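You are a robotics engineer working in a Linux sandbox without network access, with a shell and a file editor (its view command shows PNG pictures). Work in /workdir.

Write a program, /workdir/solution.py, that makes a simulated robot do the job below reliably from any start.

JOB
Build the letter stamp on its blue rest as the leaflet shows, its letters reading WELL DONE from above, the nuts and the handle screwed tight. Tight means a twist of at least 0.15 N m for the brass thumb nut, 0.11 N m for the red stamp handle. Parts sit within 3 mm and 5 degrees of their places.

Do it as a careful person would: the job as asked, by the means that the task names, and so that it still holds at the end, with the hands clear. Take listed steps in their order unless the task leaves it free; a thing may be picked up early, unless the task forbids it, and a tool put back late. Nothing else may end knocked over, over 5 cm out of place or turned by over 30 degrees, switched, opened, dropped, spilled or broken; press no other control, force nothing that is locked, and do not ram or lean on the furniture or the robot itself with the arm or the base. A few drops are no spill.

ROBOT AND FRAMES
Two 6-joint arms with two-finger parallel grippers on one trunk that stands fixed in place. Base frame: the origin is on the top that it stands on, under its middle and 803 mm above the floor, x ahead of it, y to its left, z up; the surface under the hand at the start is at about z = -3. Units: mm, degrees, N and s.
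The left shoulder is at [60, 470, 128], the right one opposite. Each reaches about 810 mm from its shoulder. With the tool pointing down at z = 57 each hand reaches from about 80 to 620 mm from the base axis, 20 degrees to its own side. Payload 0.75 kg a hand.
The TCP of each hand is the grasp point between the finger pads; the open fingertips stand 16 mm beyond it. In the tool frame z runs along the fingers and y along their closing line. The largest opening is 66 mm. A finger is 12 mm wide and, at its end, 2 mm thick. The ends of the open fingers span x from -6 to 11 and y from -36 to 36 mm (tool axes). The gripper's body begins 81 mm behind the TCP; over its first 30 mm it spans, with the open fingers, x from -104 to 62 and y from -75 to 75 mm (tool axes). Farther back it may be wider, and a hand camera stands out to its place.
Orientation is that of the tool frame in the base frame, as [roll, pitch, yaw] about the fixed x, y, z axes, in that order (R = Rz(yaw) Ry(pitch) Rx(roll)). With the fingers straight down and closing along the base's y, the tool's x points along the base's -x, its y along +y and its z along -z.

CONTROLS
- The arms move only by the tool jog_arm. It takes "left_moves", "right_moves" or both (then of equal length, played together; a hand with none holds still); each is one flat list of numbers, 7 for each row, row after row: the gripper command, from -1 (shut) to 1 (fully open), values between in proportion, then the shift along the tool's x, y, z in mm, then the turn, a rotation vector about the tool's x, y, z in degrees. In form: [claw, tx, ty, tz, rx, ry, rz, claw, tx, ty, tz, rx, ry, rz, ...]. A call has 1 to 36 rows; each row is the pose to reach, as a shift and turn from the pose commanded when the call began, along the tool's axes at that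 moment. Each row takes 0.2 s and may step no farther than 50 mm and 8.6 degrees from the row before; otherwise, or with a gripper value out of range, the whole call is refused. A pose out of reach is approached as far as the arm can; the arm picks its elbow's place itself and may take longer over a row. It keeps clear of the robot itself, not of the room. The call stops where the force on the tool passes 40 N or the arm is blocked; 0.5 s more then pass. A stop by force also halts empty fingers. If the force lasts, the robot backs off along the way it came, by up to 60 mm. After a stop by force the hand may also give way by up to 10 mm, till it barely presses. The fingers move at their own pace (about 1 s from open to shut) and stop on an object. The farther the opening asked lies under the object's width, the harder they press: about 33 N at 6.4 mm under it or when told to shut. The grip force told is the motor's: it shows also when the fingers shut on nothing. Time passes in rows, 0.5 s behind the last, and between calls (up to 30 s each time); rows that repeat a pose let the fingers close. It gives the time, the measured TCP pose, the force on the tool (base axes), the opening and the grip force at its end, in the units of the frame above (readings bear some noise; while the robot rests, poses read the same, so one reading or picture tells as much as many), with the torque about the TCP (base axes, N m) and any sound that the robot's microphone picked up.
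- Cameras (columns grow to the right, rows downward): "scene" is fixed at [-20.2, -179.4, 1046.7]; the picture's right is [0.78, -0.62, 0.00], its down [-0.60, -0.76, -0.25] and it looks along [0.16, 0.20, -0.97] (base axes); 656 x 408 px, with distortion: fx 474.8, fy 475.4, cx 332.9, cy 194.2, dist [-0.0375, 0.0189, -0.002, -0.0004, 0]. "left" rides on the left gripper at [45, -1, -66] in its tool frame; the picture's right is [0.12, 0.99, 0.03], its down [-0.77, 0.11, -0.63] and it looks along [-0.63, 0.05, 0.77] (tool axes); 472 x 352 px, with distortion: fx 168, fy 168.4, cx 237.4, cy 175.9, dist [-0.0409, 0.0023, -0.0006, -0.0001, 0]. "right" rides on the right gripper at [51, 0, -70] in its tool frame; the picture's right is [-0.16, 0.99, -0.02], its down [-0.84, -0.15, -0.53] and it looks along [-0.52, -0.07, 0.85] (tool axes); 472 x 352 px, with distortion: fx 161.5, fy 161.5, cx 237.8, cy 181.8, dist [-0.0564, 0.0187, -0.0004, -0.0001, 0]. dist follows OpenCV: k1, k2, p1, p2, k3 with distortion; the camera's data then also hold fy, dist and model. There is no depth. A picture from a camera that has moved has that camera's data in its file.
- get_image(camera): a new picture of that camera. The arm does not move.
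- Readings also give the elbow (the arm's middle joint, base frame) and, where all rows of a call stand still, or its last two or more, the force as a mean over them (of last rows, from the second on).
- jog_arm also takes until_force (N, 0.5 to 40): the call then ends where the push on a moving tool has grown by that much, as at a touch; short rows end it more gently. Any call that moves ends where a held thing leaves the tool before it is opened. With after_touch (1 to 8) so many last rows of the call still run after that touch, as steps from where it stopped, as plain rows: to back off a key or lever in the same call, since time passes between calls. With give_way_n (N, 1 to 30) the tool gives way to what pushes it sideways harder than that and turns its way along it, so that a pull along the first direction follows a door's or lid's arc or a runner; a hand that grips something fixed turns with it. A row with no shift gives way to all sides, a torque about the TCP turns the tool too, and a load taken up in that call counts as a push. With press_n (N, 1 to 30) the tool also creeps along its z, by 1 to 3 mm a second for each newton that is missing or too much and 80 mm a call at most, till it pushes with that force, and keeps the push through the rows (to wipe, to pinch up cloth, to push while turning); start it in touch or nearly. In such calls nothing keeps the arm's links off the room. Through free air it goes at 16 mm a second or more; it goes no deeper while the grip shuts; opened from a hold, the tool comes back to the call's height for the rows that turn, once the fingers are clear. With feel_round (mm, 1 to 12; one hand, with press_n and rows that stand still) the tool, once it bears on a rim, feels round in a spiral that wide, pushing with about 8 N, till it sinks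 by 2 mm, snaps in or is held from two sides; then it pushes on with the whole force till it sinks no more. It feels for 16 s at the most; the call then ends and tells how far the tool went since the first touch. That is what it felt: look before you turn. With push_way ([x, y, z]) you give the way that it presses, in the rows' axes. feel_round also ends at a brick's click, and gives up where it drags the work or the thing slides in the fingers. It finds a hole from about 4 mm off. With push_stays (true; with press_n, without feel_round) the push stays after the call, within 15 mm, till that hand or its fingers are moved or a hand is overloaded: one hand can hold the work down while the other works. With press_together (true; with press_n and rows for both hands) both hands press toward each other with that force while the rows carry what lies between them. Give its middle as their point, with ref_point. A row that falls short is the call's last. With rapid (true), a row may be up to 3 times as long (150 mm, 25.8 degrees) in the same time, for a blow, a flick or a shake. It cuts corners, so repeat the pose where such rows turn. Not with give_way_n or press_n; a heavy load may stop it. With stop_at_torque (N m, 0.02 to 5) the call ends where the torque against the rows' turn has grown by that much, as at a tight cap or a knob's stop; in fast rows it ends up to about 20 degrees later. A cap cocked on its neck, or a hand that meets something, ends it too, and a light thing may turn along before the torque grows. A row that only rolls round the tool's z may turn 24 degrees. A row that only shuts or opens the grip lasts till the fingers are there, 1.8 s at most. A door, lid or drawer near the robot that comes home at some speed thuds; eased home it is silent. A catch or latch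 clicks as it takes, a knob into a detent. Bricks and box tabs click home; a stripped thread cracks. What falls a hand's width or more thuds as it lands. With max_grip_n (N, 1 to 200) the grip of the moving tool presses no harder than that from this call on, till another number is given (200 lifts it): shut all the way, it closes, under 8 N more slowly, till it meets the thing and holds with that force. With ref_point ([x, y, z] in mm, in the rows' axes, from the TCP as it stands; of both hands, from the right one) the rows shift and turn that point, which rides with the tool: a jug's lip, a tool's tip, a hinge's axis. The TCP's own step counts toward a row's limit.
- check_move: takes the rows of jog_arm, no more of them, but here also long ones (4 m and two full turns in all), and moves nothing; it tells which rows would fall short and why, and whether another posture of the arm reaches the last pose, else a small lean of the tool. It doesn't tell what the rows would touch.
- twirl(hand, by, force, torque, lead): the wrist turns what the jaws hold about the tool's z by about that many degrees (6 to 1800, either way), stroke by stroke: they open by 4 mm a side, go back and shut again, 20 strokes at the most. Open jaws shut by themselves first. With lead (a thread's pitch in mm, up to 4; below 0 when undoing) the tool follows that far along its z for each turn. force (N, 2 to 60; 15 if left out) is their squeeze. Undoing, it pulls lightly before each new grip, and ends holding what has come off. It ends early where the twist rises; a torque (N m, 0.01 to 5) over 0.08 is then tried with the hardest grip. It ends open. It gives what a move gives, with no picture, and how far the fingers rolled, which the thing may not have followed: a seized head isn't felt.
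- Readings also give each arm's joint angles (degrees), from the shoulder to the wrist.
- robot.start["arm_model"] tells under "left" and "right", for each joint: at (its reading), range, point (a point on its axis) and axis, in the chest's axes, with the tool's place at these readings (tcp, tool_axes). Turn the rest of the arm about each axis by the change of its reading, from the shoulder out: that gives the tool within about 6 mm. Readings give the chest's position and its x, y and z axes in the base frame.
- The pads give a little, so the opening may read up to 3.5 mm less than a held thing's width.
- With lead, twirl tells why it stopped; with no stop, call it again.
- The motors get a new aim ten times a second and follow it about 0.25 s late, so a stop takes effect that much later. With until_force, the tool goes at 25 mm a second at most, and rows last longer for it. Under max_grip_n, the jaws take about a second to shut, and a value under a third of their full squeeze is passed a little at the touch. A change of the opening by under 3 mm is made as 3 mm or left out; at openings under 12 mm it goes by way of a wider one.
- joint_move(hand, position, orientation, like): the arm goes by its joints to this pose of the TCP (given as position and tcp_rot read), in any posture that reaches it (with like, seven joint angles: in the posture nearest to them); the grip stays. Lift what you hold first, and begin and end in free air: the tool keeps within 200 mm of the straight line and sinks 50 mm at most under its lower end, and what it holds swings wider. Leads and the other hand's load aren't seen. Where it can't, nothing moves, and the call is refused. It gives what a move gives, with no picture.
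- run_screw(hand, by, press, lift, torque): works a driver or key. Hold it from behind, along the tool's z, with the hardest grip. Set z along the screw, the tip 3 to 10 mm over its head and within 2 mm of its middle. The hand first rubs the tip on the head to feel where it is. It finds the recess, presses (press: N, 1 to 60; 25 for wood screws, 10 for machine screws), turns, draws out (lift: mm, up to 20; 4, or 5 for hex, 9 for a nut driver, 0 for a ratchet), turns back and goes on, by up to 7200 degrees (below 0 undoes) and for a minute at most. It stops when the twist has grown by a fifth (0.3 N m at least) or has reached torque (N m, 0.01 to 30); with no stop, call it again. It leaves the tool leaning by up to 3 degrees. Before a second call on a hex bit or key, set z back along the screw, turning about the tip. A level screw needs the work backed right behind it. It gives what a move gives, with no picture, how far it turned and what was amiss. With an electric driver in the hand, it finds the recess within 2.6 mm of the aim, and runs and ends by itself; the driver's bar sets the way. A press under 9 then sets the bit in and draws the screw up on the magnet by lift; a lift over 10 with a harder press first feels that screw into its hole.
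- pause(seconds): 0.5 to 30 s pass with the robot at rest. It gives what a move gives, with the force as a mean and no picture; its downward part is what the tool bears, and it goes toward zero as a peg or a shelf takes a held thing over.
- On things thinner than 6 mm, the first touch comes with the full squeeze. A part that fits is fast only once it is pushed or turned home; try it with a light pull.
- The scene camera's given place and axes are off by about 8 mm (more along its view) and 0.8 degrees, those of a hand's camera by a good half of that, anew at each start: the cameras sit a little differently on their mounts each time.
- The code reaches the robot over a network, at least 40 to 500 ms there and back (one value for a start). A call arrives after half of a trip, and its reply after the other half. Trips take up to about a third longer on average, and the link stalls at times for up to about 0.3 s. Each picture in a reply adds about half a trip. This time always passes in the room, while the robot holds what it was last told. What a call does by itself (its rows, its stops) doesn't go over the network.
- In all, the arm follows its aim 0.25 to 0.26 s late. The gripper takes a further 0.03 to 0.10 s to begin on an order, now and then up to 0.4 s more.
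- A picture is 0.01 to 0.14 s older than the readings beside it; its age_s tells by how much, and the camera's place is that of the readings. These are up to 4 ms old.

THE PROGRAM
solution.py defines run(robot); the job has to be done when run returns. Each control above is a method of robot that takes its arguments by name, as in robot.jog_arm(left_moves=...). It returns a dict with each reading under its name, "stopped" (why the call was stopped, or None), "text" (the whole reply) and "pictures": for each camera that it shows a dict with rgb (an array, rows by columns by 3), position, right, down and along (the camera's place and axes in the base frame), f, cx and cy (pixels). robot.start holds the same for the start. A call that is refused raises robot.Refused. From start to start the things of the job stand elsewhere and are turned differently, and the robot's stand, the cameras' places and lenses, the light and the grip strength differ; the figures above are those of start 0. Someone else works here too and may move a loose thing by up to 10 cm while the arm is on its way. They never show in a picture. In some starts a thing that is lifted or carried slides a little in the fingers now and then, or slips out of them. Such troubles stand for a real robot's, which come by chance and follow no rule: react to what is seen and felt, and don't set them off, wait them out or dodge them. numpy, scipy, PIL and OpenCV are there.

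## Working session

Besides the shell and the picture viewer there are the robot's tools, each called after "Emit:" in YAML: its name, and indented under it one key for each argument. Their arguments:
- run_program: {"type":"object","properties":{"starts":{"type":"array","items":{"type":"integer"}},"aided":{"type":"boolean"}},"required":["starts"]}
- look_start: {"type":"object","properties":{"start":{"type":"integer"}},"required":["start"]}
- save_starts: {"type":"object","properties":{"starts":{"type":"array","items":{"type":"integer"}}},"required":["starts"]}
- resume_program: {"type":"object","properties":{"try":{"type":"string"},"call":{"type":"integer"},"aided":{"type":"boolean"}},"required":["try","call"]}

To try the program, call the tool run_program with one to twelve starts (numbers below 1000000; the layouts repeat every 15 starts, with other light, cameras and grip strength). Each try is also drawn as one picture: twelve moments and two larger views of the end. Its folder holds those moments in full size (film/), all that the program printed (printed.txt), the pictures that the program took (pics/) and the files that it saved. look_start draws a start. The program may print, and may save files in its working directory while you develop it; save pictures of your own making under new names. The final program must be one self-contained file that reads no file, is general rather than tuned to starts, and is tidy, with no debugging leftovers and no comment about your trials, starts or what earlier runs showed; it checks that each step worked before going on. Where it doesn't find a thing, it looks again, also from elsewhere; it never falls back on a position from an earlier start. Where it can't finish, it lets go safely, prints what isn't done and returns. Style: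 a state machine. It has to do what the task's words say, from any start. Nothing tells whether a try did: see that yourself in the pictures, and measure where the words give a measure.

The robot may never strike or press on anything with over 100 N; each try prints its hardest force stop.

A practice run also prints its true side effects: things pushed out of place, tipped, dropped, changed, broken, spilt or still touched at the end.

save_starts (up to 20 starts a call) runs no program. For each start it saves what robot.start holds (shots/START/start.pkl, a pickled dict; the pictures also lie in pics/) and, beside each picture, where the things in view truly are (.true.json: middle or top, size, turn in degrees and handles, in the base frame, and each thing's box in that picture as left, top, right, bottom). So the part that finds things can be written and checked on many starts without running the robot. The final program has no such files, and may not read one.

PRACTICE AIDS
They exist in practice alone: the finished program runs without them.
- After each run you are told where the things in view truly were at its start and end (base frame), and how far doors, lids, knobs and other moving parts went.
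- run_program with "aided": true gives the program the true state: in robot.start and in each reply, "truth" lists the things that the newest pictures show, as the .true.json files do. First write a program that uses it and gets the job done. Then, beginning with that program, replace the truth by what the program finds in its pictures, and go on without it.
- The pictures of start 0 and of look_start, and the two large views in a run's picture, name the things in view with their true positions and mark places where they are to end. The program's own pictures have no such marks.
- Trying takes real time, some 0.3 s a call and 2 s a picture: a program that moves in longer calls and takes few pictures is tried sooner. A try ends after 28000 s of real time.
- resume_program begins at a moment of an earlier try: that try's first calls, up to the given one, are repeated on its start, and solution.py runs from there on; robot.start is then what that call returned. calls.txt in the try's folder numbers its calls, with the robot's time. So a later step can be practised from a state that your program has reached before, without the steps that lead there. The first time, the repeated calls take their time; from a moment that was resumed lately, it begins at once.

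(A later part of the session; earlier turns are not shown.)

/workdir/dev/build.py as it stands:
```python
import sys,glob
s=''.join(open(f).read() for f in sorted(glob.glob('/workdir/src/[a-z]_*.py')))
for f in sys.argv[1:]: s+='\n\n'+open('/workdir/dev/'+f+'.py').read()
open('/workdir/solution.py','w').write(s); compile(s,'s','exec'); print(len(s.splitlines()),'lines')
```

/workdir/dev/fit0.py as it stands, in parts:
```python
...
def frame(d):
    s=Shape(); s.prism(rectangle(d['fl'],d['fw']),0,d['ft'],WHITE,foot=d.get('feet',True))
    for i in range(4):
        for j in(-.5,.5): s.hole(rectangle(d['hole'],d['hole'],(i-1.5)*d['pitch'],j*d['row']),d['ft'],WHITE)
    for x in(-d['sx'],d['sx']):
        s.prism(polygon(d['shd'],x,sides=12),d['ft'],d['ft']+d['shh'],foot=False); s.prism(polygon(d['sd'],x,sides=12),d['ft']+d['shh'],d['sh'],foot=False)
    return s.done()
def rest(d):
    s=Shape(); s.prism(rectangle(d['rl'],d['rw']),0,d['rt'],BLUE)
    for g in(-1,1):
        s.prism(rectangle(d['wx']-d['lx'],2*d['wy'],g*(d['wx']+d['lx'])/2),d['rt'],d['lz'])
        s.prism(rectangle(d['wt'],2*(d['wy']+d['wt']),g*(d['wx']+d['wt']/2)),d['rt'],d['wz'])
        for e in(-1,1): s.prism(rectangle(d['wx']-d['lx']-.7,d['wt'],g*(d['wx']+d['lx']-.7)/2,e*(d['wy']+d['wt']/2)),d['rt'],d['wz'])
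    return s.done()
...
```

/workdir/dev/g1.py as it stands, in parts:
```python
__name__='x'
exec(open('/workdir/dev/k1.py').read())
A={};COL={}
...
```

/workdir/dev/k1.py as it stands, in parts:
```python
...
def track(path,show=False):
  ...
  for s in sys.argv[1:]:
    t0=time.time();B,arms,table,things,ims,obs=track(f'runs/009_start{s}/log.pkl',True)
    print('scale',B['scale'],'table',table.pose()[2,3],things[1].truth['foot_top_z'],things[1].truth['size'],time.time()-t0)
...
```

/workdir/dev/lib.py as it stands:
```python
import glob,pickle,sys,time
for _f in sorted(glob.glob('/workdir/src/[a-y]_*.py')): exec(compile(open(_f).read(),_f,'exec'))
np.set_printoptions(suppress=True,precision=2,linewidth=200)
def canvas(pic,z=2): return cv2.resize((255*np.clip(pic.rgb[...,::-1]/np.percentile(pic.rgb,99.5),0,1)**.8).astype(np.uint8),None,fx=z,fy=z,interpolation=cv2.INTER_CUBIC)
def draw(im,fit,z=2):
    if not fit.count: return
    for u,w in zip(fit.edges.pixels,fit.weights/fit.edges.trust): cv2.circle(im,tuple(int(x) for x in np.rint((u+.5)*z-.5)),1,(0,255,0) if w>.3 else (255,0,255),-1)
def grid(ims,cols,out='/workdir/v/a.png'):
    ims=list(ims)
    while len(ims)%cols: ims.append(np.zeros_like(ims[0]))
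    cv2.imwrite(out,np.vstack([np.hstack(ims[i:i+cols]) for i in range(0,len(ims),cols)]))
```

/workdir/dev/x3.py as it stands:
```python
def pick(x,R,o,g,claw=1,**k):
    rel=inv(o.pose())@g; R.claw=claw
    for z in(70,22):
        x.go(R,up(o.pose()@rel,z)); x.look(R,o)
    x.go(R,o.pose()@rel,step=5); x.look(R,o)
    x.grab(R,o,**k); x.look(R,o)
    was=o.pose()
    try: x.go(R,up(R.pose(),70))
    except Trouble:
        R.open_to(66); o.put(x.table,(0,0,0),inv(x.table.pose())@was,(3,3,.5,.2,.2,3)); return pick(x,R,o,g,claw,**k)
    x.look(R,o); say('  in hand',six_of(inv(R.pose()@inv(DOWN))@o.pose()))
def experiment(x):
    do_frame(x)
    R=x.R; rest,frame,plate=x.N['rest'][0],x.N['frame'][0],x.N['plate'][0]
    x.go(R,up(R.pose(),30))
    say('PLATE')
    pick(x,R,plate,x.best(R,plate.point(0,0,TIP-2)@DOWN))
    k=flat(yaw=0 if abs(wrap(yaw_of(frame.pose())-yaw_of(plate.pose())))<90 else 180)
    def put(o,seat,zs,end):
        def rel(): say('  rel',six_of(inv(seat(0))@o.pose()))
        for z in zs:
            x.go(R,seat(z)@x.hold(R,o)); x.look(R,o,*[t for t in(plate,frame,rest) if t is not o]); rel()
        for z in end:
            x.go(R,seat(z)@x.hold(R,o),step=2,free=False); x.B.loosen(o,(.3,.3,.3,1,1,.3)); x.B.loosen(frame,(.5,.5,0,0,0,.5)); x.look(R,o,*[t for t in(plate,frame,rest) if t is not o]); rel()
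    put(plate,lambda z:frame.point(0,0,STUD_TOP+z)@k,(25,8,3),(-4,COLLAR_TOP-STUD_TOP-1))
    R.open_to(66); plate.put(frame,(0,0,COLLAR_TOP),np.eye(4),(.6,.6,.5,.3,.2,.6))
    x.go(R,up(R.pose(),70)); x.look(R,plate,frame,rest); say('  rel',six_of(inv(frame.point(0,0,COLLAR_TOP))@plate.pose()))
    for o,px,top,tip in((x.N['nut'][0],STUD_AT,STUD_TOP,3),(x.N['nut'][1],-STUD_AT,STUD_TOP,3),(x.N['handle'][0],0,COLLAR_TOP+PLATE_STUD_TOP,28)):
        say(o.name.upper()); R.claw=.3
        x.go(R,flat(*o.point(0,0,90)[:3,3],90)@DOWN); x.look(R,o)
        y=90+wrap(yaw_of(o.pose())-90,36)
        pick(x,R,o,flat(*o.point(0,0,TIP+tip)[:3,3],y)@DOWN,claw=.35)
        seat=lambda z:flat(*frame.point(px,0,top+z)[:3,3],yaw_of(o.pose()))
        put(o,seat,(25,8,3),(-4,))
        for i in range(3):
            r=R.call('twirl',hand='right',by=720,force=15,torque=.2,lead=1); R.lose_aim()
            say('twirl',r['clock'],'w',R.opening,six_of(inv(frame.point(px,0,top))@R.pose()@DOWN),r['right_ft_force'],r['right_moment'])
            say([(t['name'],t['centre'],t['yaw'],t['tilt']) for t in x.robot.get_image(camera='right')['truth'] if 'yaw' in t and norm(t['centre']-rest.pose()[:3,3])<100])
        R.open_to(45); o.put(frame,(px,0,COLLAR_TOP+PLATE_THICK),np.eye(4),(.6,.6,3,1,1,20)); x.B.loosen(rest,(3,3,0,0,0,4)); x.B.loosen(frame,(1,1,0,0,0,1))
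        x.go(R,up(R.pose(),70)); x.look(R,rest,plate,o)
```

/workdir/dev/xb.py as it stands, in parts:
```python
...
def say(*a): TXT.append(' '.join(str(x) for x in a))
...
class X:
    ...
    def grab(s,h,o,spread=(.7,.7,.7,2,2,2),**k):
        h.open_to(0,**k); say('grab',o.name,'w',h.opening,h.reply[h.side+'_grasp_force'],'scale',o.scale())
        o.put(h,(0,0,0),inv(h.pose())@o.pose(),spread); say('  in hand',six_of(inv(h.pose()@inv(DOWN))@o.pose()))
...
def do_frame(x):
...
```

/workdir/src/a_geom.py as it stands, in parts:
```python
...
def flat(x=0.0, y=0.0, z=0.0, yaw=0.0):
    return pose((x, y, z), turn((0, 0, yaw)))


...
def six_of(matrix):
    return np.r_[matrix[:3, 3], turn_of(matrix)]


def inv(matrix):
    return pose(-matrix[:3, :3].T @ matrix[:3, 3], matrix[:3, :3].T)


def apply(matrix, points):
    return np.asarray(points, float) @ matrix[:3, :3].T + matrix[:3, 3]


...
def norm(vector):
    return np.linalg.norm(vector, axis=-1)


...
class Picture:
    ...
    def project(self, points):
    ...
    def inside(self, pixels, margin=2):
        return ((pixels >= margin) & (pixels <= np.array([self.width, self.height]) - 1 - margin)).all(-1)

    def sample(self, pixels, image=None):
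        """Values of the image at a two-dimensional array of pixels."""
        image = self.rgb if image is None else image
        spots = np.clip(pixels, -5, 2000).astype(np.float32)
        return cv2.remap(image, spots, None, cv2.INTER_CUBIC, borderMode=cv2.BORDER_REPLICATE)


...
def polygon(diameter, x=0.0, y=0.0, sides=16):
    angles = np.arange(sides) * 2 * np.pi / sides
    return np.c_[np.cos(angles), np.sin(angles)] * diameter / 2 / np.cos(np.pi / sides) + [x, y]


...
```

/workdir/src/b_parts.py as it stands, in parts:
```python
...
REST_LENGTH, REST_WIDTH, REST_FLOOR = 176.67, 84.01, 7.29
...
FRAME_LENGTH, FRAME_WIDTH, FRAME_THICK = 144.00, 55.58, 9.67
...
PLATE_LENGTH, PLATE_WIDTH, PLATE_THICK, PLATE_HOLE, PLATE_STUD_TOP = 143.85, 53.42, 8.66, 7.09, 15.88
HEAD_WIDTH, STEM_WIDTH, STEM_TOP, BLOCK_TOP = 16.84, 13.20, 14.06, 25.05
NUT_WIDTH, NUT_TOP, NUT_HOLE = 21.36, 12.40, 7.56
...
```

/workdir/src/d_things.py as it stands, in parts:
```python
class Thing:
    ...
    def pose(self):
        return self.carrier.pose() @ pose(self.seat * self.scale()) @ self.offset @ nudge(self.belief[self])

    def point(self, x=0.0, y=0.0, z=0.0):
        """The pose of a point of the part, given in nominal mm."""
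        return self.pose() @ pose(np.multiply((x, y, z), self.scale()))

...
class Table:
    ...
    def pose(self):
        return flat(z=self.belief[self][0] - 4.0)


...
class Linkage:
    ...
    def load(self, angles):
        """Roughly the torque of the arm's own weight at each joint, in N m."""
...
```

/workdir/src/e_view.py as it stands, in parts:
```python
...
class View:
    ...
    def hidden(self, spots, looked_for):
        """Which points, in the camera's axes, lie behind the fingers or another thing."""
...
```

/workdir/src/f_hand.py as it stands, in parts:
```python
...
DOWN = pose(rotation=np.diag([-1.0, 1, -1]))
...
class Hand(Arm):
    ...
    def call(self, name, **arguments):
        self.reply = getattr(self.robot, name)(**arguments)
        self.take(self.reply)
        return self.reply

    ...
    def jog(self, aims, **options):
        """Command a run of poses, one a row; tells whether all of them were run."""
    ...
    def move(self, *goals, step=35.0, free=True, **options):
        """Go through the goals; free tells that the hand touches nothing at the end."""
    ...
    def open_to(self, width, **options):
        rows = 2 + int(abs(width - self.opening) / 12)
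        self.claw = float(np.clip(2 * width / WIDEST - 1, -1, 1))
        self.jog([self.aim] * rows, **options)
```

```bash
cd /workdir && sed -n '/PLATE/,$p' runs/013_start2/say.txt | grep -v '^  go' | cut -c1-330
```

```text
PLATE
look 29  fi:60/0.97/0.5 pl:170/0.83/1.8
look 31  fi:60/0.99/0.3 pl:171/0.86/1.5
look 33  fi:60/0.99/0.3 pl:170/0.82/1.1
grab plate w 51.6 27.2 scale 0.9680741116884142
  in hand [ -0.13   1.07 -13.07   0.17  -0.14  -0.12]
look 35  fi:60/0.82/0.5 pl:158/0.80/1.4
look 37  fi:60/0.85/1.0 pl:159/0.84/3.5
  in hand [  0.07   0.08 -12.95   0.18  -0.01  -0.12]
look 39  fi:60/0.84/0.9 pl:159/0.78/1.0 fr:0/0.00/0.0 re:10/0.91/0.8
  rel [ 0.11 -0.34 23.33  0.09  0.24  0.03]
look 41  fi:60/0.86/0.9 pl:159/0.79/0.9 fr:0/0.00/0.0 re:0/0.00/0.0
  rel [-0.04 -0.23  8.5  -0.04 -0.14 -0.02]
look 43  fi:60/0.86/0.9 pl:159/0.76/0.5 fr:0/0.00/0.0 re:26/0.91/0.8
  rel [-0.23  0.34  2.78 -0.06 -0.15 -0.1 ]
look 45  fi:60/0.83/0.9 pl:157/0.77/0.7 fr:0/0.00/0.0 re:69/0.82/3.5
  rel [-0.77  0.13 -4.06 -0.41 -0.11  0.16]
look 47  fi:60/0.82/0.8 pl:155/0.82/0.7 fr:35/0.73/2.4 re:111/0.76/4.1
  rel [ -0.05   0.75 -16.22  -0.37   0.2    0.56]
look 50  fi:60/0.92/0.3 pl:168/0.81/1.8 fr:28/0.72/1.2 re:252/0.76/2.8
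  rel [-0.43 -0.35 -0.38  0.09 -0.16  0.61]
NUT
look 52  fi:60/0.94/0.8 nu:51/0.66/1.0
look 54  fi:60/0.93/0.8 nu:53/0.74/2.0
look 56  fi:60/0.95/0.6 nu:64/0.68/1.6
look 58  fi:60/0.96/0.6 nu:63/0.64/1.2
grab nut w 20.5 26.7 scale 0.9689676711723836
  in hand [  0.57   0.15 -17.47   0.01   0.01 179.51]
look 60  fi:60/0.82/0.8 nu:44/0.66/1.6
look 62  fi:60/0.83/0.8 nu:44/0.69/1.9
  in hand [  1.01  -0.01 -18.08  -3.16   0.67 179.74]
look 64  fi:60/0.86/0.4 nu:44/0.65/1.1 pl:128/0.83/2.8 fr:73/0.59/2.9 re:174/0.74/2.8
  rel [ 0.18 -1.02 24.55 -0.18  0.09  0.  ]
look 66  fi:60/0.86/0.5 nu:44/0.65/0.7 pl:121/0.75/1.1 fr:62/0.56/2.7 re:165/0.74/2.5
  rel [ 0.15  0.3   7.74 -0.02 -0.22 -0.  ]
look 68  fi:60/0.87/0.5 nu:44/0.67/1.2 pl:115/0.75/1.0 fr:44/0.65/0.9 re:163/0.75/2.3
  rel [-0.35  0.13  3.62 -0.05 -0.13 -0.  ]
look 70  fi:60/0.84/0.5 nu:44/0.68/0.7 pl:115/0.73/1.3 fr:47/0.78/2.6 re:162/0.80/3.0
  rel [-0.45  0.13 -1.47  0.35  0.46 -0.  ]
   # 71 twirl {'stopped': 'the grip shut on nothing', 'fingers rolled': 540.0, 'strokes': 4}
twirl 189.7 w 35.9 [  -4.49    6.24    7.9     3.92    0.55 -174.63] [1.2, 0.1, 1.9] [0.17, -0.08, -0.1]
[('blue stamp rest', [155.0, -11.0, 9.0], -80.0, 0), ('white letter frame', [155.0, -12.0, 32.0], 100.0, 0), ('brown back plate', [154.0, -13.0, 41.0], 100.0, 5), ('brass thumb nut', [165.0, -68.0, 53.0], 107.0, 0)]
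   # 73 twirl {'stopped': 'the jaws are shut, and hold nothing'}
twirl 192.3 w 35.9 [  -4.48    6.42    8.02    3.94    0.39 -174.83] [1.3, 1.2, 2.6] [-0.04, -0.14, -0.14]
[('blue stamp rest', [155.0, -11.0, 9.0], -80.0, 0), ('white letter frame', [155.0, -12.0, 32.0], 100.0, 0), ('brown back plate', [154.0, -13.0, 41.0], 100.0, 5), ('brass thumb nut', [165.0, -67.0, 53.0], 107.0, 0)]
   # 75 twirl {'stopped': 'the jaws are shut, and hold nothing'}
twirl 194.8 w 35.9 [  -4.54    6.34    8.07    4.13    0.69 -175.01] [1.0, 2.0, 2.0] [0.02, -0.14, -0.1]
[('blue stamp rest', [155.0, -11.0, 9.0], -80.0, 0), ('white letter frame', [155.0, -12.0, 32.0], 100.0, 0), ('brown back plate', [154.0, -13.0, 41.0], 100.0, 5), ('brass thumb nut', [165.0, -67.0, 53.0], 106.0, 0)]
look 79  fi:60/0.94/0.3 re:232/0.79/1.3 pl:150/0.82/2.8 nu:49/0.85/2.9
NUT
look 81  fi:60/0.95/0.9 nu:51/0.77/1.3
look 83  fi:60/0.98/0.4 nu:59/0.80/0.8
look 85  fi:60/0.97/0.3 nu:64/0.79/1.1
look 87  fi:60/0.96/0.4 nu:63/0.70/1.0
grab nut w 21.1 26.9 scale 0.9708624628706932
  in hand [ -0.03   0.36 -18.16  -0.18  -0.03  36.25]
look 89  fi:60/0.82/0.5 nu:46/0.73/2.6
look 91  fi:60/0.90/0.6 nu:47/0.79/1.7
  in hand [  0.63   0.1  -18.34  -1.11  -3.87  34.22]
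look 93  fi:60/0.90/0.5 nu:47/0.68/1.1 pl:86/0.76/1.8 fr:12/0.62/2.3 re:118/0.79/1.2
  rel [-1.6  -1.27 25.17 -0.75 -0.06 -0.  ]
look 95  fi:60/0.79/0.6 nu:48/0.69/0.5 pl:79/0.74/2.2 fr:0/0.00/0.0 re:104/0.81/0.9
  rel [ 1.39  0.85  7.35  0.18  0.09 -0.  ]
look 97  fi:60/0.83/0.7 nu:48/0.65/0.5 pl:74/0.77/1.4 fr:0/0.00/0.0 re:100/0.84/1.3
  rel [-0.35 -0.35  4.47  0.13  0.22 -0.  ]
look 99  fi:60/0.82/0.6 nu:49/0.64/0.5 pl:72/0.79/1.1 fr:0/0.00/0.0 re:95/0.82/0.9
  rel [ 0.02 -0.43  0.17 -0.22 -0.32 -0.  ]
   # 100 twirl {'stopped': 'the grip shut on nothing', 'fingers rolled': 170.0, 'strokes': 2}
twirl 258.7 w 0.0 [-8.12 -3.26 16.45 -0.6  -4.34 -6.28] [-0.3, -4.0, -0.4] [0.08, 0.03, 0.01]
[('blue stamp rest', [155.0, -11.0, 9.0], -80.0, 0), ('white letter frame', [155.0, -11.0, 32.0], 100.0, 0), ('brown back plate', [155.0, -12.0, 41.0], 100.0, 0), ('brass thumb nut', [165.0, -67.0, 53.0], 106.0, 0)]
   # 102 twirl {'stopped': 'the jaws are shut, and hold nothing'}
twirl 261.3 w 0.0 [-8.12 -3.26 16.45 -0.6  -4.34 -6.28] [-0.6, -4.0, -0.2] [0.06, 0.02, 0.01]
[('blue stamp rest', [155.0, -11.0, 9.0], -80.0, 0), ('white letter frame', [155.0, -11.0, 32.0], 100.0, 0), ('brown back plate', [155.0, -12.0, 41.0], 100.0, 0), ('brass thumb nut', [165.0, -67.0, 53.0], 106.0, 0)]
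   # 104 twirl {'stopped': 'the jaws are shut, and hold nothing'}
twirl 263.9 w 0.0 [-8.12 -3.26 16.45 -0.6  -4.34 -6.28] [-0.1, -4.0, 0.0] [0.09, -0.02, -0.01]
[('blue stamp rest', [155.0, -11.0, 9.0], -80.0, 0), ('white letter frame', [155.0, -11.0, 32.0], 100.0, 0), ('brown back plate', [155.0, -12.0, 41.0], 100.0, 0), ('brass thumb nut', [165.0, -67.0, 53.0], 106.0, 0)]
look 108  fi:60/0.84/0.7 re:239/0.76/1.3 pl:161/0.87/1.1 nu:62/0.21/2.4
HANDLE
look 111  fi:60/0.95/0.6 ha:67/0.70/1.1
look 113  fi:60/0.86/0.6 ha:62/0.72/1.0
look 115  fi:60/0.92/0.5 ha:73/0.66/1.4
look 117  fi:60/0.94/0.6 ha:77/0.62/0.7
grab handle w 29.4 27.0 scale 0.9713271220538235
  in hand [  0.17  -0.72 -41.59  -0.24  -0.22 -71.55]
look 119  fi:60/0.76/0.8 ha:70/0.58/0.8
look 121  fi:60/0.76/0.7 ha:70/0.62/1.6
  in hand [  0.19  -0.33 -41.58  -0.64  -0.31 -71.65]
look 123  fi:60/0.88/0.9 ha:69/0.52/1.2 pl:105/0.83/4.5 fr:47/0.95/2.6 re:253/0.77/4.4
  rel [-0.46  2.22 24.14  0.19  0.41 -0.  ]
look 125  fi:60/0.88/0.8 ha:69/0.50/0.9 pl:90/0.81/3.1 fr:42/0.96/2.4 re:212/0.72/2.7
  rel [-0.17  0.3   8.03  0.2   0.21 -0.  ]
look 127  fi:60/0.89/0.9 ha:66/0.50/0.9 pl:88/0.85/3.1 fr:41/0.98/1.6 re:209/0.72/2.2
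  rel [-0.    0.56  4.22  0.13  0.21 -0.  ]
look 129  fi:60/0.89/0.7 ha:68/0.51/1.3 pl:87/0.90/2.3 fr:39/0.93/4.3 re:195/0.67/1.4
  rel [-0.18 -0.36 -3.97 -0.14 -0.56 -0.  ]
   # 130 twirl {'fingers rolled': 720.0, 'strokes': 6}
twirl 367.9 w 65.6 [ -1.74  -4.28  33.19  -1.61   0.9  157.09] [-1.0, -2.9, -1.8] [0.11, -0.02, 0.07]
[('blue stamp rest', [155.0, -11.0, 9.0], -80.0, 0), ('white letter frame', [152.0, -13.0, 35.0], 97.0, 3), ('brown back plate', [151.0, -12.0, 44.0], 97.0, 3), ('brass thumb nut', [159.0, -68.0, 59.0], 103.0, 3), ('red stamp handle', [151.0, -11.0, 66.0], 12.0, 3)]
   # 132 twirl {'stopped': 'the twist at the wrist rose to the torque asked for', 'fingers rolled': 410.0, 'strokes': 7}
twirl 422.4 w 46.2 [ 3.15 -1.59 29.87 -0.72 -1.15  9.31] [0.0, 0.2, 0.4] [0.01, 0.02, -0.01]
[('blue stamp rest', [155.0, -11.0, 9.0], -80.0, 0), ('white letter frame', [153.0, -15.0, 35.0], 97.0, 3), ('brown back plate', [153.0, -15.0, 44.0], 98.0, 3), ('brass thumb nut', [160.0, -70.0, 58.0], 103.0, 3), ('red stamp handle', [153.0, -14.0, 65.0], -63.0, 3)]
   # 134 twirl {'stopped': 'the twist at the wrist rose to the torque asked for', 'fingers rolled': 4.0, 'strokes': 2}
twirl 444.7 w 45.4 [   3.8    -1.43   30.05    2.12   -0.92 -179.18] [-0.6, -1.4, -1.2] [0.05, 0.03, -0.03]
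[('blue stamp rest', [155.0, -11.0, 9.0], -80.0, 0), ('white letter frame', [153.0, -14.0, 35.0], 98.0, 3), ('brown back plate', [153.0, -13.0, 44.0], 99.0, 3), ('brass thumb nut', [162.0, -69.0, 58.0], 104.0, 3), ('red stamp handle', [154.0, -12.0, 65.0], -62.0, 3)]
look 138  fi:60/0.95/0.5 re:266/0.69/2.3 pl:125/0.82/4.0 ha:53/0.72/2.0
```

```bash
cd /workdir && python - <<'E'
import pickle
for d,ks in(('010_start1',(21,23,51,53,59,79,81,87,106,108,114)),('013_start2',(37,62,64,68,70,91,93,97,99,121,129))):
  L=pickle.load(open(f'runs/{d}/log.pkl','rb'))
  for k in ks:
    t=max([t for t in L[k][2]['truth'] if 'yaw' in t and t['centre'][0]<300],key=lambda t:t['foot_top_z'][0]); print(d,k,t['name'],t['centre'],t['yaw'],t['tilt'],t['foot_top_z'])
E
```

```text
010_start1 21 white letter frame [77.0, -249.0, 84.0] 101.0 0 [65.0, 103.0]
010_start1 23 white letter frame [217.0, -28.0, 70.0] 84.0 0 [51.0, 89.0]
010_start1 51 red letter block [86.0, 174.0, 78.0] 7.0 1 [65.0, 91.0]
010_start1 53 red letter block [237.0, 3.0, 77.0] 84.0 2 [64.0, 90.0]
010_start1 59 red letter block [236.0, 1.0, 35.0] 84.0 1 [23.0, 48.0]
010_start1 79 yellow letter block [82.0, 213.0, 78.0] 96.0 0 [66.0, 91.0]
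010_start1 81 yellow letter block [236.0, -10.0, 76.0] 82.0 4 [63.0, 89.0]
010_start1 87 yellow letter block [236.0, -13.0, 37.0] 82.0 2 [24.0, 50.0]
010_start1 106 green letter block [34.0, 208.0, 79.0] 96.0 0 [67.0, 92.0]
010_start1 108 green letter block [234.0, -31.0, 76.0] 86.0 1 [63.0, 88.0]
010_start1 114 green letter block [232.0, -34.0, 35.0] 85.0 1 [22.0, 48.0]
013_start2 37 brown back plate [195.0, -262.0, 92.0] 83.0 0 [84.0, 100.0]
013_start2 62 brass thumb nut [53.0, -196.0, 83.0] -77.0 0 [77.0, 89.0]
013_start2 64 brass thumb nut [165.0, -68.0, 79.0] -77.0 2 [73.0, 86.0]
013_start2 68 brass thumb nut [166.0, -67.0, 59.0] -77.0 2 [52.0, 66.0]
013_start2 70 brass thumb nut [166.0, -67.0, 54.0] -77.0 0 [48.0, 60.0]
013_start2 91 brass thumb nut [47.0, -321.0, 82.0] 142.0 0 [76.0, 88.0]
013_start2 93 brass thumb nut [148.0, 40.0, 81.0] 142.0 4 [74.0, 88.0]
013_start2 97 brass thumb nut [146.0, 41.0, 61.0] 142.0 5 [53.0, 68.0]
013_start2 99 brass thumb nut [146.0, 41.0, 56.0] 142.0 4 [49.0, 63.0]
013_start2 121 red stamp handle [48.0, -251.0, 97.0] 4.0 0 [77.0, 118.0]
013_start2 129 brass thumb nut [165.0, -67.0, 53.0] 106.0 0 [47.0, 59.0]
```

```bash
cd /workdir && cat > dev/c1.py <<'E'
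__name__='x'
exec(open('/workdir/dev/k1.py').read())
C={}
def disc(r,z): return np.c_[polygon(2*r,sides=24),np.full(24,z)]
def rect(a,b,z): return np.array([(x,y,z) for x in np.linspace(-a,a,12) for y in (-b,b)])
PT={'rest':rect(40,25,REST_FLOOR),'frame':rect(40,4,FRAME_THICK),'plate':rect(60,15,PLATE_THICK),'nut':disc(7,NUT_TOP),'handle':disc(11,40),'letter block':rect(7,7.3,BLOCK_TOP)[:,[1,0,2]]}
for s in (1,2,3,4,5,6,7,8,9,12,13,14):
    B,arms,table,things,ims,obs=track(f'runs/009_start{s}/log.pkl')
    for k,a,last,o,f in obs:
        pic=f.view.picture
        def add(n,P):
            Q=apply(f.placed,P*f.scale); uv=pic.project(Q); ok=pic.inside(uv)&(~f.view.hidden(Q,o) if n!='finger' else True)
            if ok.sum()>8: C.setdefault(n,[]).append((s,a.side,np.median(pic.sample(uv[ok][None])[0],0)))
        if o.name=='fingers':
            if last[a.side+'_width']>60: add('finger',np.array([(11-z*.15,g*(34.5-z*.1),z) for z in np.linspace(-20,0,8) for g in(-1,1)])-[3,0,0])
            continue
        if f.support<.55: continue
        add(o.truth['name'].split()[0] if 'block' in o.name else o.name,PT[o.name])
        if o.name=='rest': add('table',rect(80,65,0))
        if o.name=='letter block': add('board',rect(18,19,8))
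        if o.name=='nut': add('tray',disc(17,0))
pickle.dump(C,open('/tmp/col.pkl','wb'))
im=np.full((800,1000,3),255,np.uint8)
for n,v in C.items():
    c=np.array([x[2] for x in v]); u=c/c.sum(1)[:,None]; print(n,len(v),np.median(c,0),'bright',np.percentile(c.max(1),[0,5,95,100]),'chrom',u.mean(0),(u.std(0)*100).round(1))
    for x,y in zip(u,c):
        p=(int(x[0]*1300-100),int(800-x[1]*1300)); cv2.circle(im,p,3,tuple(map(float,y[::-1]*220/y.max())),-1 if n not in('table','tray','board','finger') else 1)
    cv2.putText(im,n,(int(u[:,0].mean()*1300-100),int(800-u[:,1].mean()*1300)),0,.5,(0,0,0))
cv2.imwrite('v/a.png',im)
E
OMP_NUM_THREADS=1 python dev/c1.py
```

```text
finger 168 [21.34 18.52 11.74] bright [ 8.65 12.99 29.48 39.2 ] chrom [0.41 0.36 0.24] [3.  1.2 3. ]
handle 17 [121.59  40.42  27.58] bright [ 91.58  97.73 171.23 176.12] chrom [0.65 0.21 0.14] [6.3 2.9 3.8]
plate 15 [58.37 36.89 18.21] bright [42.12 46.02 81.51 97.23] chrom [0.5  0.33 0.17] [2.3 1.3 1.8]
nut 30 [173.76 130.3   29.07] bright [ 89.35  94.2  254.88 254.91] chrom [0.48 0.39 0.13] [6.6 1.9 8.1]
tray 30 [114.73  88.62  47.08] bright [ 87.28  89.72 160.9  174.81] chrom [0.45 0.36 0.19] [3.8 1.6 2.9]
frame 12 [141.27 138.92 111.64] bright [130.09 131.98 191.27 215.42] chrom [0.36 0.35 0.29] [1.  0.5 0.8]
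rest 53 [50.4  66.98 82.63] bright [ 52.29  66.21 115.17 122.84] chrom [0.25 0.34 0.41] [1.4 0.8 1.5]
table 52 [102.09  70.34   6.08] bright [ 74.36  77.85 119.61 145.09] chrom [0.54 0.4  0.05] [3.2 4.7 5.7]
red 24 [124.73  44.26  29.51] bright [ 90.54  98.28 156.43 159.77] chrom [0.63 0.22 0.15] [3.3 1.8 2.8]
board 220 [111.24  88.31  51.81] bright [ 61.61  79.89 142.16 156.83] chrom [0.44 0.36 0.21] [2.  1.5 1.8]
yellow 43 [155.4  132.46  28.72] bright [ 81.39 118.62 193.47 201.1 ] chrom [0.49 0.42 0.09] [2.3 1.8 2.9]
green 43 [ 51.74 101.37  40.15] bright [ 59.2   77.33 139.8  145.27] chrom [0.26 0.52 0.21] [3.6 3.9 2.3]
blue 29 [ 46.15  68.33 104.16] bright [ 51.56  73.5  139.87 172.34] chrom [0.22 0.31 0.47] [3.1 1.2 3.5]
orange 23 [156.92  78.94  24.61] bright [109.27 116.5  212.77 213.95] chrom [0.58 0.31 0.11] [4.  1.7 4. ]
purple 22 [81.75 49.96 88.61] bright [ 63.3   63.86 123.81 143.88] chrom [0.37 0.23 0.4 ] [1.8 3.1 4.2]
pink 12 [182.11 115.25 113.13] bright [ 92.58 107.14 204.87 209.49] chrom [0.44 0.28 0.27] [1.3 1.  0.7]
black 14 [66.41 62.52 48.43] bright [42.65 44.84 83.2  88.06] chrom [0.37 0.35 0.28] [1.6 1.4 2.1]
```

View /workdir/v/a.png

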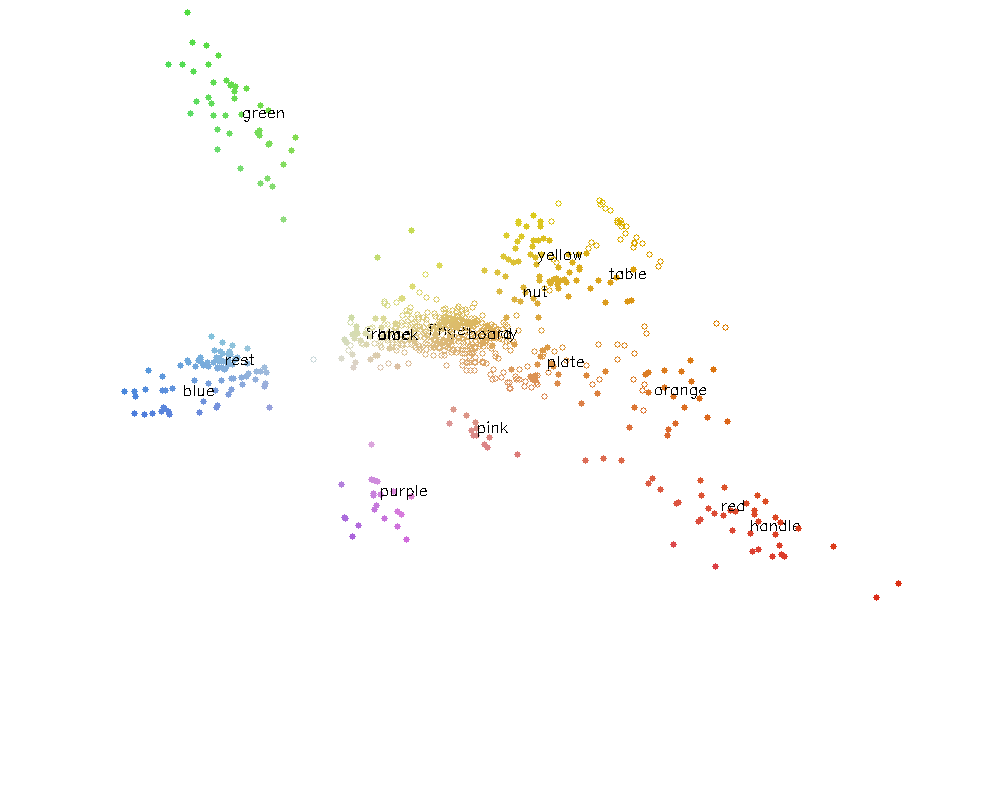

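```bash
cd /workdir && python - <<'E'
s=open('dev/x3.py').read()
a=s.index("        for i in range(3):\n            r=R.call('twirl'"); b=s.index("        R.open_to(45)")
s=s[:a]+'''        def tr(): return [(t['name'].split()[-1],t['centre'],t['yaw'],t['tilt']) for t in x.robot.get_image(camera='right')['truth'] if 'yaw' in t and norm(t['centre']-rest.pose()[:3,3])<100 and 'plate' not in t['name']]
        def spin(by,dz=0,**k):
            n=int(abs(by)/8)+1; return R.jog([flat(z=dz*i/n)@R.aim@flat(yaw=by*i/n) for i in range(1,n+1)]+[flat(z=dz)@R.aim@flat(yaw=by)]*3,**k)
        tot=0;done=False;hard=0
        for stroke in range(16):
            went=0
            while R.angles[5]<130 and not done:
                by=36 if not hard else 3
                spin(by,-by/360); went+=by; tot+=by
                m=R.reply['right_moment'][2]; lag=six_of(inv(R.read)@R.aim)[5]
                say('   spin',tot,'M %.2f lag %.1f'%(m,lag),'w',R.opening,six_of(inv(frame.point(px,0,top))@R.pose()@DOWN)[:5],R.reply['right_ft_force'],tr() if hard and hard%3==0 else '')
                if hard: hard+=1
                elif abs(m)>.07: R.open_to(45); R.open_to(0,max_grip_n=200); hard=1; say(tr())
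                done=hard>(9 if px>0 else 22)
            say(tr())
            if done: break
            R.open_to(R.opening+12); spin(-36*int((R.angles[5]+130)/36)); R.open_to(0,max_grip_n=200 if hard else 10)
'''+s[b:]
s=s.replace("x.grab(R,o,**k)","x.grab(R,o,(.7,.7,.7,.3,.3,1),**k)").replace("(.3,.3,.3,1,1,.3)","(.1,.1,.1,.1,.1,.1)").replace("(25,8,3)","(25,3)")
s=s.replace("    do_frame(x)\n","""    do_frame(x)
""")
s+='''
    R.move(flat(200,0,130)@DOWN)
    for z in(45,90):
      for yaw in(0,45,90,135,180,-135,-90,-45):
        t=''
        for px in(60,80,100,120,140,160,180):
            r=x.robot.r.check_move(right_moves=[1,*six_of(inv(R.aim)@flat(200,0,z,yaw/2)@DOWN),1,*six_of(inv(R.aim)@flat(px,0,z,yaw)@DOWN)]); ok='every row' in r['text']; t+=' .'[1] if ok else 'X'
            if not ok and px==100: say(r['text'][:300])
        say('CHECK',z,yaw,t)
'''
open('dev/x4.py','w').write(s)
E
python dev/build.py xb x4
```

```text
895 lines
```

Emit:
run_program:
  starts: [3]
  aided: true

```text
start 3: the program ran to its end; ended at 371 s after 334 calls; force stops 0; side effects: none; picture: runs/014_start3/film.png
truly, at the start (base frame, mm): blue stamp rest middle [169.0, -11.0, 9.0], turned -92.0 degrees; white letter frame middle [104.0, -245.0, 35.0], turned 84.0 degrees; red letter block middle [123.0, 175.0, 20.0], turned 99.0 degrees; yellow letter block middle [59.0, 286.0, 20.0], turned -171.0 degrees; green letter block middle [128.0, 136.0, 20.0], turned 102.0 degrees; green letter block middle [118.0, 214.0, 20.0], turned -77.0 degrees; blue letter block middle [79.0, 130.0, 20.0], turned -85.0 degrees; orange letter block middle [113.0, 253.0, 20.0], turned -179.0 degrees; purple letter block middle [108.0, 292.0, 20.0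], turned 8.0 degrees; yellow letter block middle [69.0, 208.0, 20.0], turned 1.0 degrees; brown back plate middle [182.0, -260.0, 24.0], turned 91.0 degrees; brass thumb nut middle [48.0, -183.0, 12.0], turned 116.0 degrees; brass thumb nut middle [37.0, -308.0, 12.0], turned 144.0 degrees; red stamp handle middle [17.0, -251.0, 27.0], turned 155.0 degrees; cream stamp middle [411.0, -510.0, 17.0], turned 53.0 degrees; cream stamp cap middle [411.0, -510.0, 3.0], turned 53.0 degrees
truly, at the end (base frame, mm): blue stamp rest middle [169.0, -12.0, 9.0], turned -92.0 degrees; white letter frame middle [168.0, -13.0, 33.0], turned 88.0 degrees; red letter block middle [123.0, 175.0, 20.0], turned 99.0 degrees; yellow letter block middle [59.0, 286.0, 20.0], turned -171.0 degrees; green letter block middle [128.0, 136.0, 20.0], turned 102.0 degrees; green letter block middle [118.0, 214.0, 20.0], turned -77.0 degrees; blue letter block middle [79.0, 130.0, 20.0], turned -85.0 degrees; orange letter block middle [113.0, 253.0, 20.0], turned -179.0 degrees; purple letter block middle [108.0, 292.0, 20.0], turned 8.0 degrees; yellow letter block middle [69.0, 208.0, 20.0], turned 1.0 degrees; brown back plate middle [169.0, -13.0, 44.0], turned 88.0 degrees; brass thumb nut middle [189.0, -78.0, 46.0], turned -92.0 degrees; brass thumb nut middle [170.0, 46.0, 56.0], turned 12.0 degrees; red stamp handle middle [173.0, -14.0, 67.0], turned -122.0 degrees; blank white sheet middle [287.0, 328.0, -2.0], its own corners [[202.0, 424.0, 1.0], [226.0, 215.0, 2.0], [373.0, 232.0, -2.0], [349.0, 441.0, -2.0]], 100% lying open; pink letter block middle [74.0, 169.0, 20.0], turned -82.0 degrees
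truly, parts that move: red ink pad lid turns from 0 (shut) to 178 (open) degrees: -0 at the start, -0 to -0 on the way, -0 at the end
```

```bash
cd /workdir && sed -n '/^NUT/,$p' runs/014_start3/say.txt | grep -v '^  go\|^look' | cut -c1-260 | awk '!/spin/ || NR%4==0 || /rest/ || !/M -?0.0[0-5]/' | head -120
```

```text
NUT
grab nut w 21.4 33.0 scale 1.020304416562003
  in hand [ -2.74   6.25 -24.87   0.68   0.78  37.71]
  in hand [ -4.16   0.58 -18.83   0.43   5.05  38.4 ]
  rel [ 0.29  0.93 24.26  0.38  0.51 -0.  ]
  rel [ 1.16 -0.26  5.79  1.72  8.55 -0.13]
  rel [  5.14  -2.8    8.92  -0.18 -11.93  -0.02]
   spin 36 M 0.01 lag -0.2 w 21.4 [-2.1   6.27 24.55 17.04 11.47] [1.8, 1.2, 3.5] 
   spin 180 M 0.12 lag -0.3 w 21.4 [ 2.06 10.69 22.41 -4.26 14.64] [1.8, -2.5, 4.3] 
[('rest', [169.0, -11.0, 9.0], -92.0, 0), ('frame', [168.0, -11.0, 33.0], 88.0, 0), ('nut', [177.0, -71.0, 52.0], -92.0, 28)]
[('rest', [169.0, -11.0, 9.0], -92.0, 0), ('frame', [168.0, -11.0, 33.0], 88.0, 0), ('nut', [177.0, -71.0, 52.0], -92.0, 28)]
   spin 186 M -0.01 lag 0.2 w 0.0 [ -0.05   2.3   21.57 -14.08   9.4 ] [0.1, 0.3, 0.6] 
   spin 189 M -0.02 lag 0.1 w 0.0 [ -0.23   1.89  21.66 -14.54   8.96] [0.2, 0.0, 1.1] [('rest', [169.0, -11.0, 9.0], -92.0, 0), ('frame', [168.0, -11.0, 33.0], 88.0, 0), ('nut', [191.0, -73.0, 46.0], -91.0, 10)]
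   spin 198 M 0.00 lag -0.0 w 0.0 [ -0.15   2.2   21.57 -15.4    8.06] [0.3, -0.5, 0.5] [('rest', [169.0, -11.0, 9.0], -92.0, 0), ('frame', [168.0, -11.0, 33.0], 88.0, 0), ('nut', [191.0, -73.0, 46.0], -91.0, 10)]
   spin 207 M 0.01 lag 0.2 w 0.0 [  0.55   2.44  21.58 -16.27   6.91] [-0.8, -0.7, -0.1] [('rest', [169.0, -11.0, 9.0], -92.0, 0), ('frame', [168.0, -11.0, 33.0], 88.0, 0), ('nut', [191.0, -73.0, 46.0], -91.0, 10)]
[('rest', [169.0, -11.0, 9.0], -92.0, 0), ('frame', [168.0, -11.0, 33.0], 88.0, 0), ('nut', [191.0, -73.0, 46.0], -91.0, 10)]
NUT
grab nut w 21.6 33.2 scale 1.0225705758434809
  in hand [  0.94   0.07 -17.08  -0.14  -0.04  71.97]
  in hand [  1.59  -0.13 -16.42  -0.32  -0.07  72.37]
  rel [ 1.96  1.18 24.7   0.04  0.04 -0.  ]
  rel [ 0.27 -0.43  2.72  0.15  0.87 -0.  ]
  rel [ 0.47 -0.93  0.84 -0.16  0.25  0.  ]
   spin 36 M 0.04 lag 0.6 w 21.4 [ 0.86 -1.49 16.5   0.97  1.77] [1.5, 7.0, 3.7] 
   spin 72 M 0.08 lag 1.0 w 21.4 [-0.66 -2.08 16.76  0.64  2.17] [0.8, 7.6, 0.7] 
[('rest', [169.0, -12.0, 9.0], -92.0, 0), ('frame', [168.0, -12.0, 33.0], 88.0, 0), ('nut', [191.0, -79.0, 46.0], -92.0, 11), ('nut', [171.0, 47.0, 56.0], 77.0, 0)]
   spin 78 M 0.04 lag 0.6 w 21.4 [-0.58 -1.57 16.76  0.47  2.17] [1.5, 9.0, -0.2] 
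   spin 81 M 0.07 lag 0.8 w 21.4 [-0.58 -1.57 16.76  0.45  2.18] [0.5, 6.7, -0.8] [('rest', [169.0, -12.0, 9.0], -92.0, 0), ('frame', [168.0, -12.0, 33.0], 88.0, 0), ('nut', [191.0, -79.0, 46.0], -93.0, 11), ('nut', [171.0, 47.0, 56.0], 69.0, 0)]
   spin 87 M 0.08 lag 0.7 w 21.4 [-0.78 -1.58 16.76  0.34  2.16] [1.2, 8.9, -0.6] 
   spin 90 M 0.04 lag 0.6 w 21.4 [-0.88 -1.59 16.76  0.33  2.2 ] [2.3, 9.5, 0.4] [('rest', [169.0, -12.0, 9.0], -92.0, 0), ('frame', [168.0, -12.0, 33.0], 88.0, 0), ('nut', [191.0, -79.0, 46.0], -93.0, 11), ('nut', [171.0, 47.0, 56.0], 59.0, 0)]
   spin 96 M 0.08 lag 0.9 w 21.4 [-0.97 -1.6  16.76  0.2   2.22] [1.2, 9.4, -0.2] 
   spin 99 M 0.04 lag 0.8 w 21.4 [-0.88 -1.4  16.75  0.19  2.28] [1.3, 8.8, 0.3] [('rest', [169.0, -12.0, 9.0], -92.0, 0), ('frame', [168.0, -12.0, 33.0], 88.0, 0), ('nut', [191.0, -79.0, 46.0], -93.0, 11), ('nut', [171.0, 47.0, 56.0], 51.0, 0)]
   spin 102 M 0.07 lag 0.8 w 21.4 [-0.98 -1.4  16.75  0.08  2.28] [1.1, 8.5, -0.6] 
   spin 105 M 0.06 lag 0.8 w 21.4 [-1.08 -1.31 16.75 -0.02  2.3 ] [1.5, 9.2, 0.7] 
   spin 108 M 0.06 lag 0.7 w 21.4 [-0.99 -1.3  17.25 -0.06  2.24] [1.6, 7.9, 0.2] [('rest', [169.0, -12.0, 9.0], -92.0, 0), ('frame', [168.0, -12.0, 33.0], 88.0, 0), ('nut', [191.0, -79.0, 46.0], -93.0, 11), ('nut', [171.0, 47.0, 56.0], 42.0, 0)]
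   spin 114 M 0.04 lag 0.5 w 21.4 [-1.08 -1.31 17.65 -0.21  2.23] [1.3, 8.1, 0.2] 
   spin 117 M 0.05 lag 0.5 w 21.4 [-1.08 -1.31 17.55 -0.18  2.24] [1.1, 8.5, 0.2] [('rest', [169.0, -12.0, 9.0], -92.0, 0), ('frame', [168.0, -12.0, 33.0], 88.0, 0), ('nut', [191.0, -79.0, 46.0], -93.0, 11), ('nut', [171.0, 46.0, 57.0], 32.0, 0)]
   spin 126 M 0.01 lag 0.8 w 21.4 [-1.1  -1.11 18.05 -0.39  2.18] [1.0, 3.5, -0.5] [('rest', [169.0, -12.0, 9.0], -92.0, 0), ('frame', [168.0, -12.0, 34.0], 88.0, 1), ('nut', [191.0, -79.0, 46.0], -93.0, 11), ('nut', [171.0, 46.0, 57.0], 24.0, 1)]
[('rest', [169.0, -12.0, 9.0], -92.0, 0), ('frame', [168.0, -12.0, 34.0], 88.0, 1), ('nut', [191.0, -79.0, 46.0], -93.0, 11), ('nut', [171.0, 46.0, 57.0], 18.0, 1)]
   spin 135 M 0.03 lag 0.6 w 21.4 [ 0.11 -1.04 15.07 -1.85  0.76] [1.0, 4.6, 1.4] [('rest', [169.0, -12.0, 9.0], -92.0, 0), ('frame', [168.0, -13.0, 33.0], 88.0, 0), ('nut', [191.0, -79.0, 46.0], -92.0, 11), ('nut', [170.0, 46.0, 56.0], 15.0, 0)]
[('rest', [169.0, -12.0, 9.0], -92.0, 0), ('frame', [168.0, -13.0, 33.0], 88.0, 0), ('nut', [192.0, -79.0, 46.0], -92.0, 11), ('nut', [170.0, 46.0, 56.0], 12.0, 0)]
HANDLE
grab handle w 30.6 32.7 scale 1.0242944853550688
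  in hand [  0.55   0.79 -43.86  -0.12  -0.22  72.06]
  in hand [  0.88  -0.04 -43.78   0.01  -0.08  72.  ]
  rel [ 0.14 -0.77 25.07  0.21  0.07 -0.  ]
  rel [ 0.26  0.54  1.12  0.54 -0.3   0.  ]
  rel [ 0.28  0.4  -4.91 -0.08  0.07  0.  ]
   spin 108 M 0.03 lag 0.5 w 30.6 [ 1.02 -1.8  40.58  1.01  0.4 ] [0.4, 7.0, 5.4] 
[('rest', [169.0, -12.0, 9.0], -92.0, 0), ('frame', [168.0, -13.0, 33.0], 88.0, 0), ('nut', [187.0, -79.0, 50.0], -91.0, 1), ('nut', [170.0, 46.0, 56.0], 12.0, 0), ('handle', [167.0, -14.0, 68.0], 13.0, 1)]
   spin 180 M 0.07 lag 0.7 w 31.1 [ 0.23 -1.85 39.88 -0.63  1.41] [1.0, 6.1, 1.7] 
   spin 216 M 0.08 lag 1.0 w 31.1 [-1.   -1.42 42.08 -1.58  1.65] [0.5, 5.8, 3.4] 
[('rest', [169.0, -12.0, 9.0], -92.0, 0), ('frame', [168.0, -13.0, 33.0], 88.0, 0), ('nut', [186.0, -78.0, 50.0], -92.0, 1), ('nut', [170.0, 46.0, 56.0], 12.0, 0), ('handle', [167.0, -13.0, 67.0], -57.0, 1)]
   spin 219 M 0.07 lag 0.4 w 30.6 [ 1.9  -1.07 39.78 -0.94  1.14] [1.5, 2.5, 0.3] 
   spin 225 M 0.02 lag 0.3 w 30.6 [ 1.9  -1.07 39.79 -0.92  1.12] [1.3, 2.5, -0.1] [('rest', [169.0, -12.0, 9.0], -92.0, 0), ('frame', [168.0, -13.0, 33.0], 88.0, 0), ('nut', [186.0, -78.0, 50.0], -92.0, 1), ('nut', [170.0, 46.0, 56.0], 12.0, 0), ('handle', [1
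   spin 234 M 0.06 lag 0.3 w 30.6 [ 2.   -1.16 39.69 -1.01  1.19] [0.7, 1.1, 0.0] [('rest', [169.0, -12.0, 9.0], -92.0, 0), ('frame', [168.0, -13.0, 33.0], 88.0, 0), ('nut', [186.0, -78.0, 50.0], -92.0, 1), ('nut', [170.0, 46.0, 56.0], 12.0, 0), ('handle', [16
   spin 237 M 0.03 lag 0.3 w 30.6 [ 2.   -1.16 39.69 -1.1   1.15] [0.8, 0.6, -0.3] 
   spin 243 M 0.03 lag 0.3 w 30.6 [ 2.   -1.16 39.69 -1.15  1.07] [-0.3, -0.3, 0.4] [('rest', [169.0, -12.0, 9.0], -92.0, 0), ('frame', [168.0, -13.0, 33.0], 88.0, 0), ('nut', [186.0, -78.0, 50.0], -92.0, 1), ('nut', [170.0, 46.0, 56.0], 12.0, 0), ('handle', [
   spin 249 M 0.03 lag 0.3 w 30.6 [ 1.99 -1.16 39.69  1.21 -1.11] [-0.6, -0.2, 0.9] 
   spin 252 M 0.02 lag 0.4 w 30.6 [ 2.1  -1.16 39.69  1.29 -1.02] [1.5, 0.3, 0.2] [('rest', [169.0, -12.0, 9.0], -92.0, 0), ('frame', [168.0, -13.0, 33.0], 88.0, 0), ('nut', [186.0, -78.0, 50.0], -92.0, 1), ('nut', [170.0, 46.0, 56.0], 12.0, 0), ('handle', [16
   spin 261 M 0.04 lag 0.4 w 30.6 [ 2.   -1.26 39.69  1.27 -0.88] [0.7, 1.9, 0.5] [('rest', [169.0, -12.0, 9.0], -92.0, 0), ('frame', [168.0, -13.0, 33.0], 88.0, 0), ('nut', [186.0, -78.0, 50.0], -92.0, 1), ('nut', [170.0, 46.0, 56.0], 12.0, 0), ('handle', [16
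   spin 267 M 0.06 lag 0.5 w 30.6 [ 2.   -1.36 39.69  1.31 -0.82] [0.0, 3.1, 1.2] 
   spin 270 M 0.03 lag 0.7 w 30.6 [ 2.01 -1.36 39.69  1.28 -0.7 ] [-0.4, 2.7, 0.8] [('rest', [169.0, -12.0, 9.0], -92.0, 0), ('frame', [168.0, -13.0, 33.0], 88.0, 0), ('nut', [186.0, -78.0, 50.0], -92.0, 1), ('nut', [170.0, 46.0, 56.0], 12.0, 0), ('handle', [1
   spin 273 M 0.05 lag 0.5 w 30.6 [ 2.   -1.36 39.69  1.23 -0.72] [0.3, 3.9, 1.3] 
   spin 279 M 0.05 lag 0.5 w 30.6 [ 2.01 -1.46 39.69  1.31 -0.64] [1.2, 4.7, 1.4] [('rest', [169.0, -12.0, 9.0], -92.0, 0), ('frame', [168.0, -13.0, 33.0], 88.0, 0), ('nut', [186.0, -79.0, 50.0], -92.0, 0), ('nut', [170.0, 46.0, 56.0], 12.0, 0), ('handle', [16
[('rest', [169.0, -12.0, 9.0], -92.0, 0), ('frame', [168.0, -13.0, 33.0], 88.0, 0), ('nut', [186.0, -79.0, 50.0], -92.0, 0), ('nut', [170.0, 46.0, 56.0], 12.0, 0), ('handle', [167.0, -14.0, 67.0], -123.0, 1)]
CHECK 45 0 X......
CHECK 45 45 XX.....
CHECK 45 90 XX.....
CHECK 45 135 X......
right hand would fall short: row 2 (row 2: joint 6 at its end (1 is at the shoulder); short by 34.0 mm and 86.0 degrees; no clear posture reaches the last pose from here; it does with the tool turned by [-11.0, 11.0, 0.0] degrees about the base axes)
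CHECK 45 180 XXXXXXX
right hand would fall short: row 2 (row 2: joint 6 at its end (1 is at the shoulder); short by 57.0 mm and 38.0 degrees; another posture of the arm reaches the last pose)
CHECK 45 -135 XXXXXXX
CHECK 45 -90 XX.....
CHECK 45 -45 XX.....
CHECK 90 0 .......
CHECK 90 45 .......
CHECK 90 90 X......
CHECK 90 135 .......
right hand would fall short: row 2 (row 2: joint 6 at its end (1 is at the shoulder); short by 34.0 mm and 86.0 degrees; another posture of the arm reaches the last pose)
CHECK 90 180 XXXXXXX
right hand would fall short: row 2 (row 2: joint 6 at its end (1 is at the shoulder); short by 57.0 mm and 38.0 degrees; another posture of the arm reaches the last pose)
CHECK 90 -135 XXXXXXX
CHECK 90 -90 XX.....
CHECK 90 -45 X......
```

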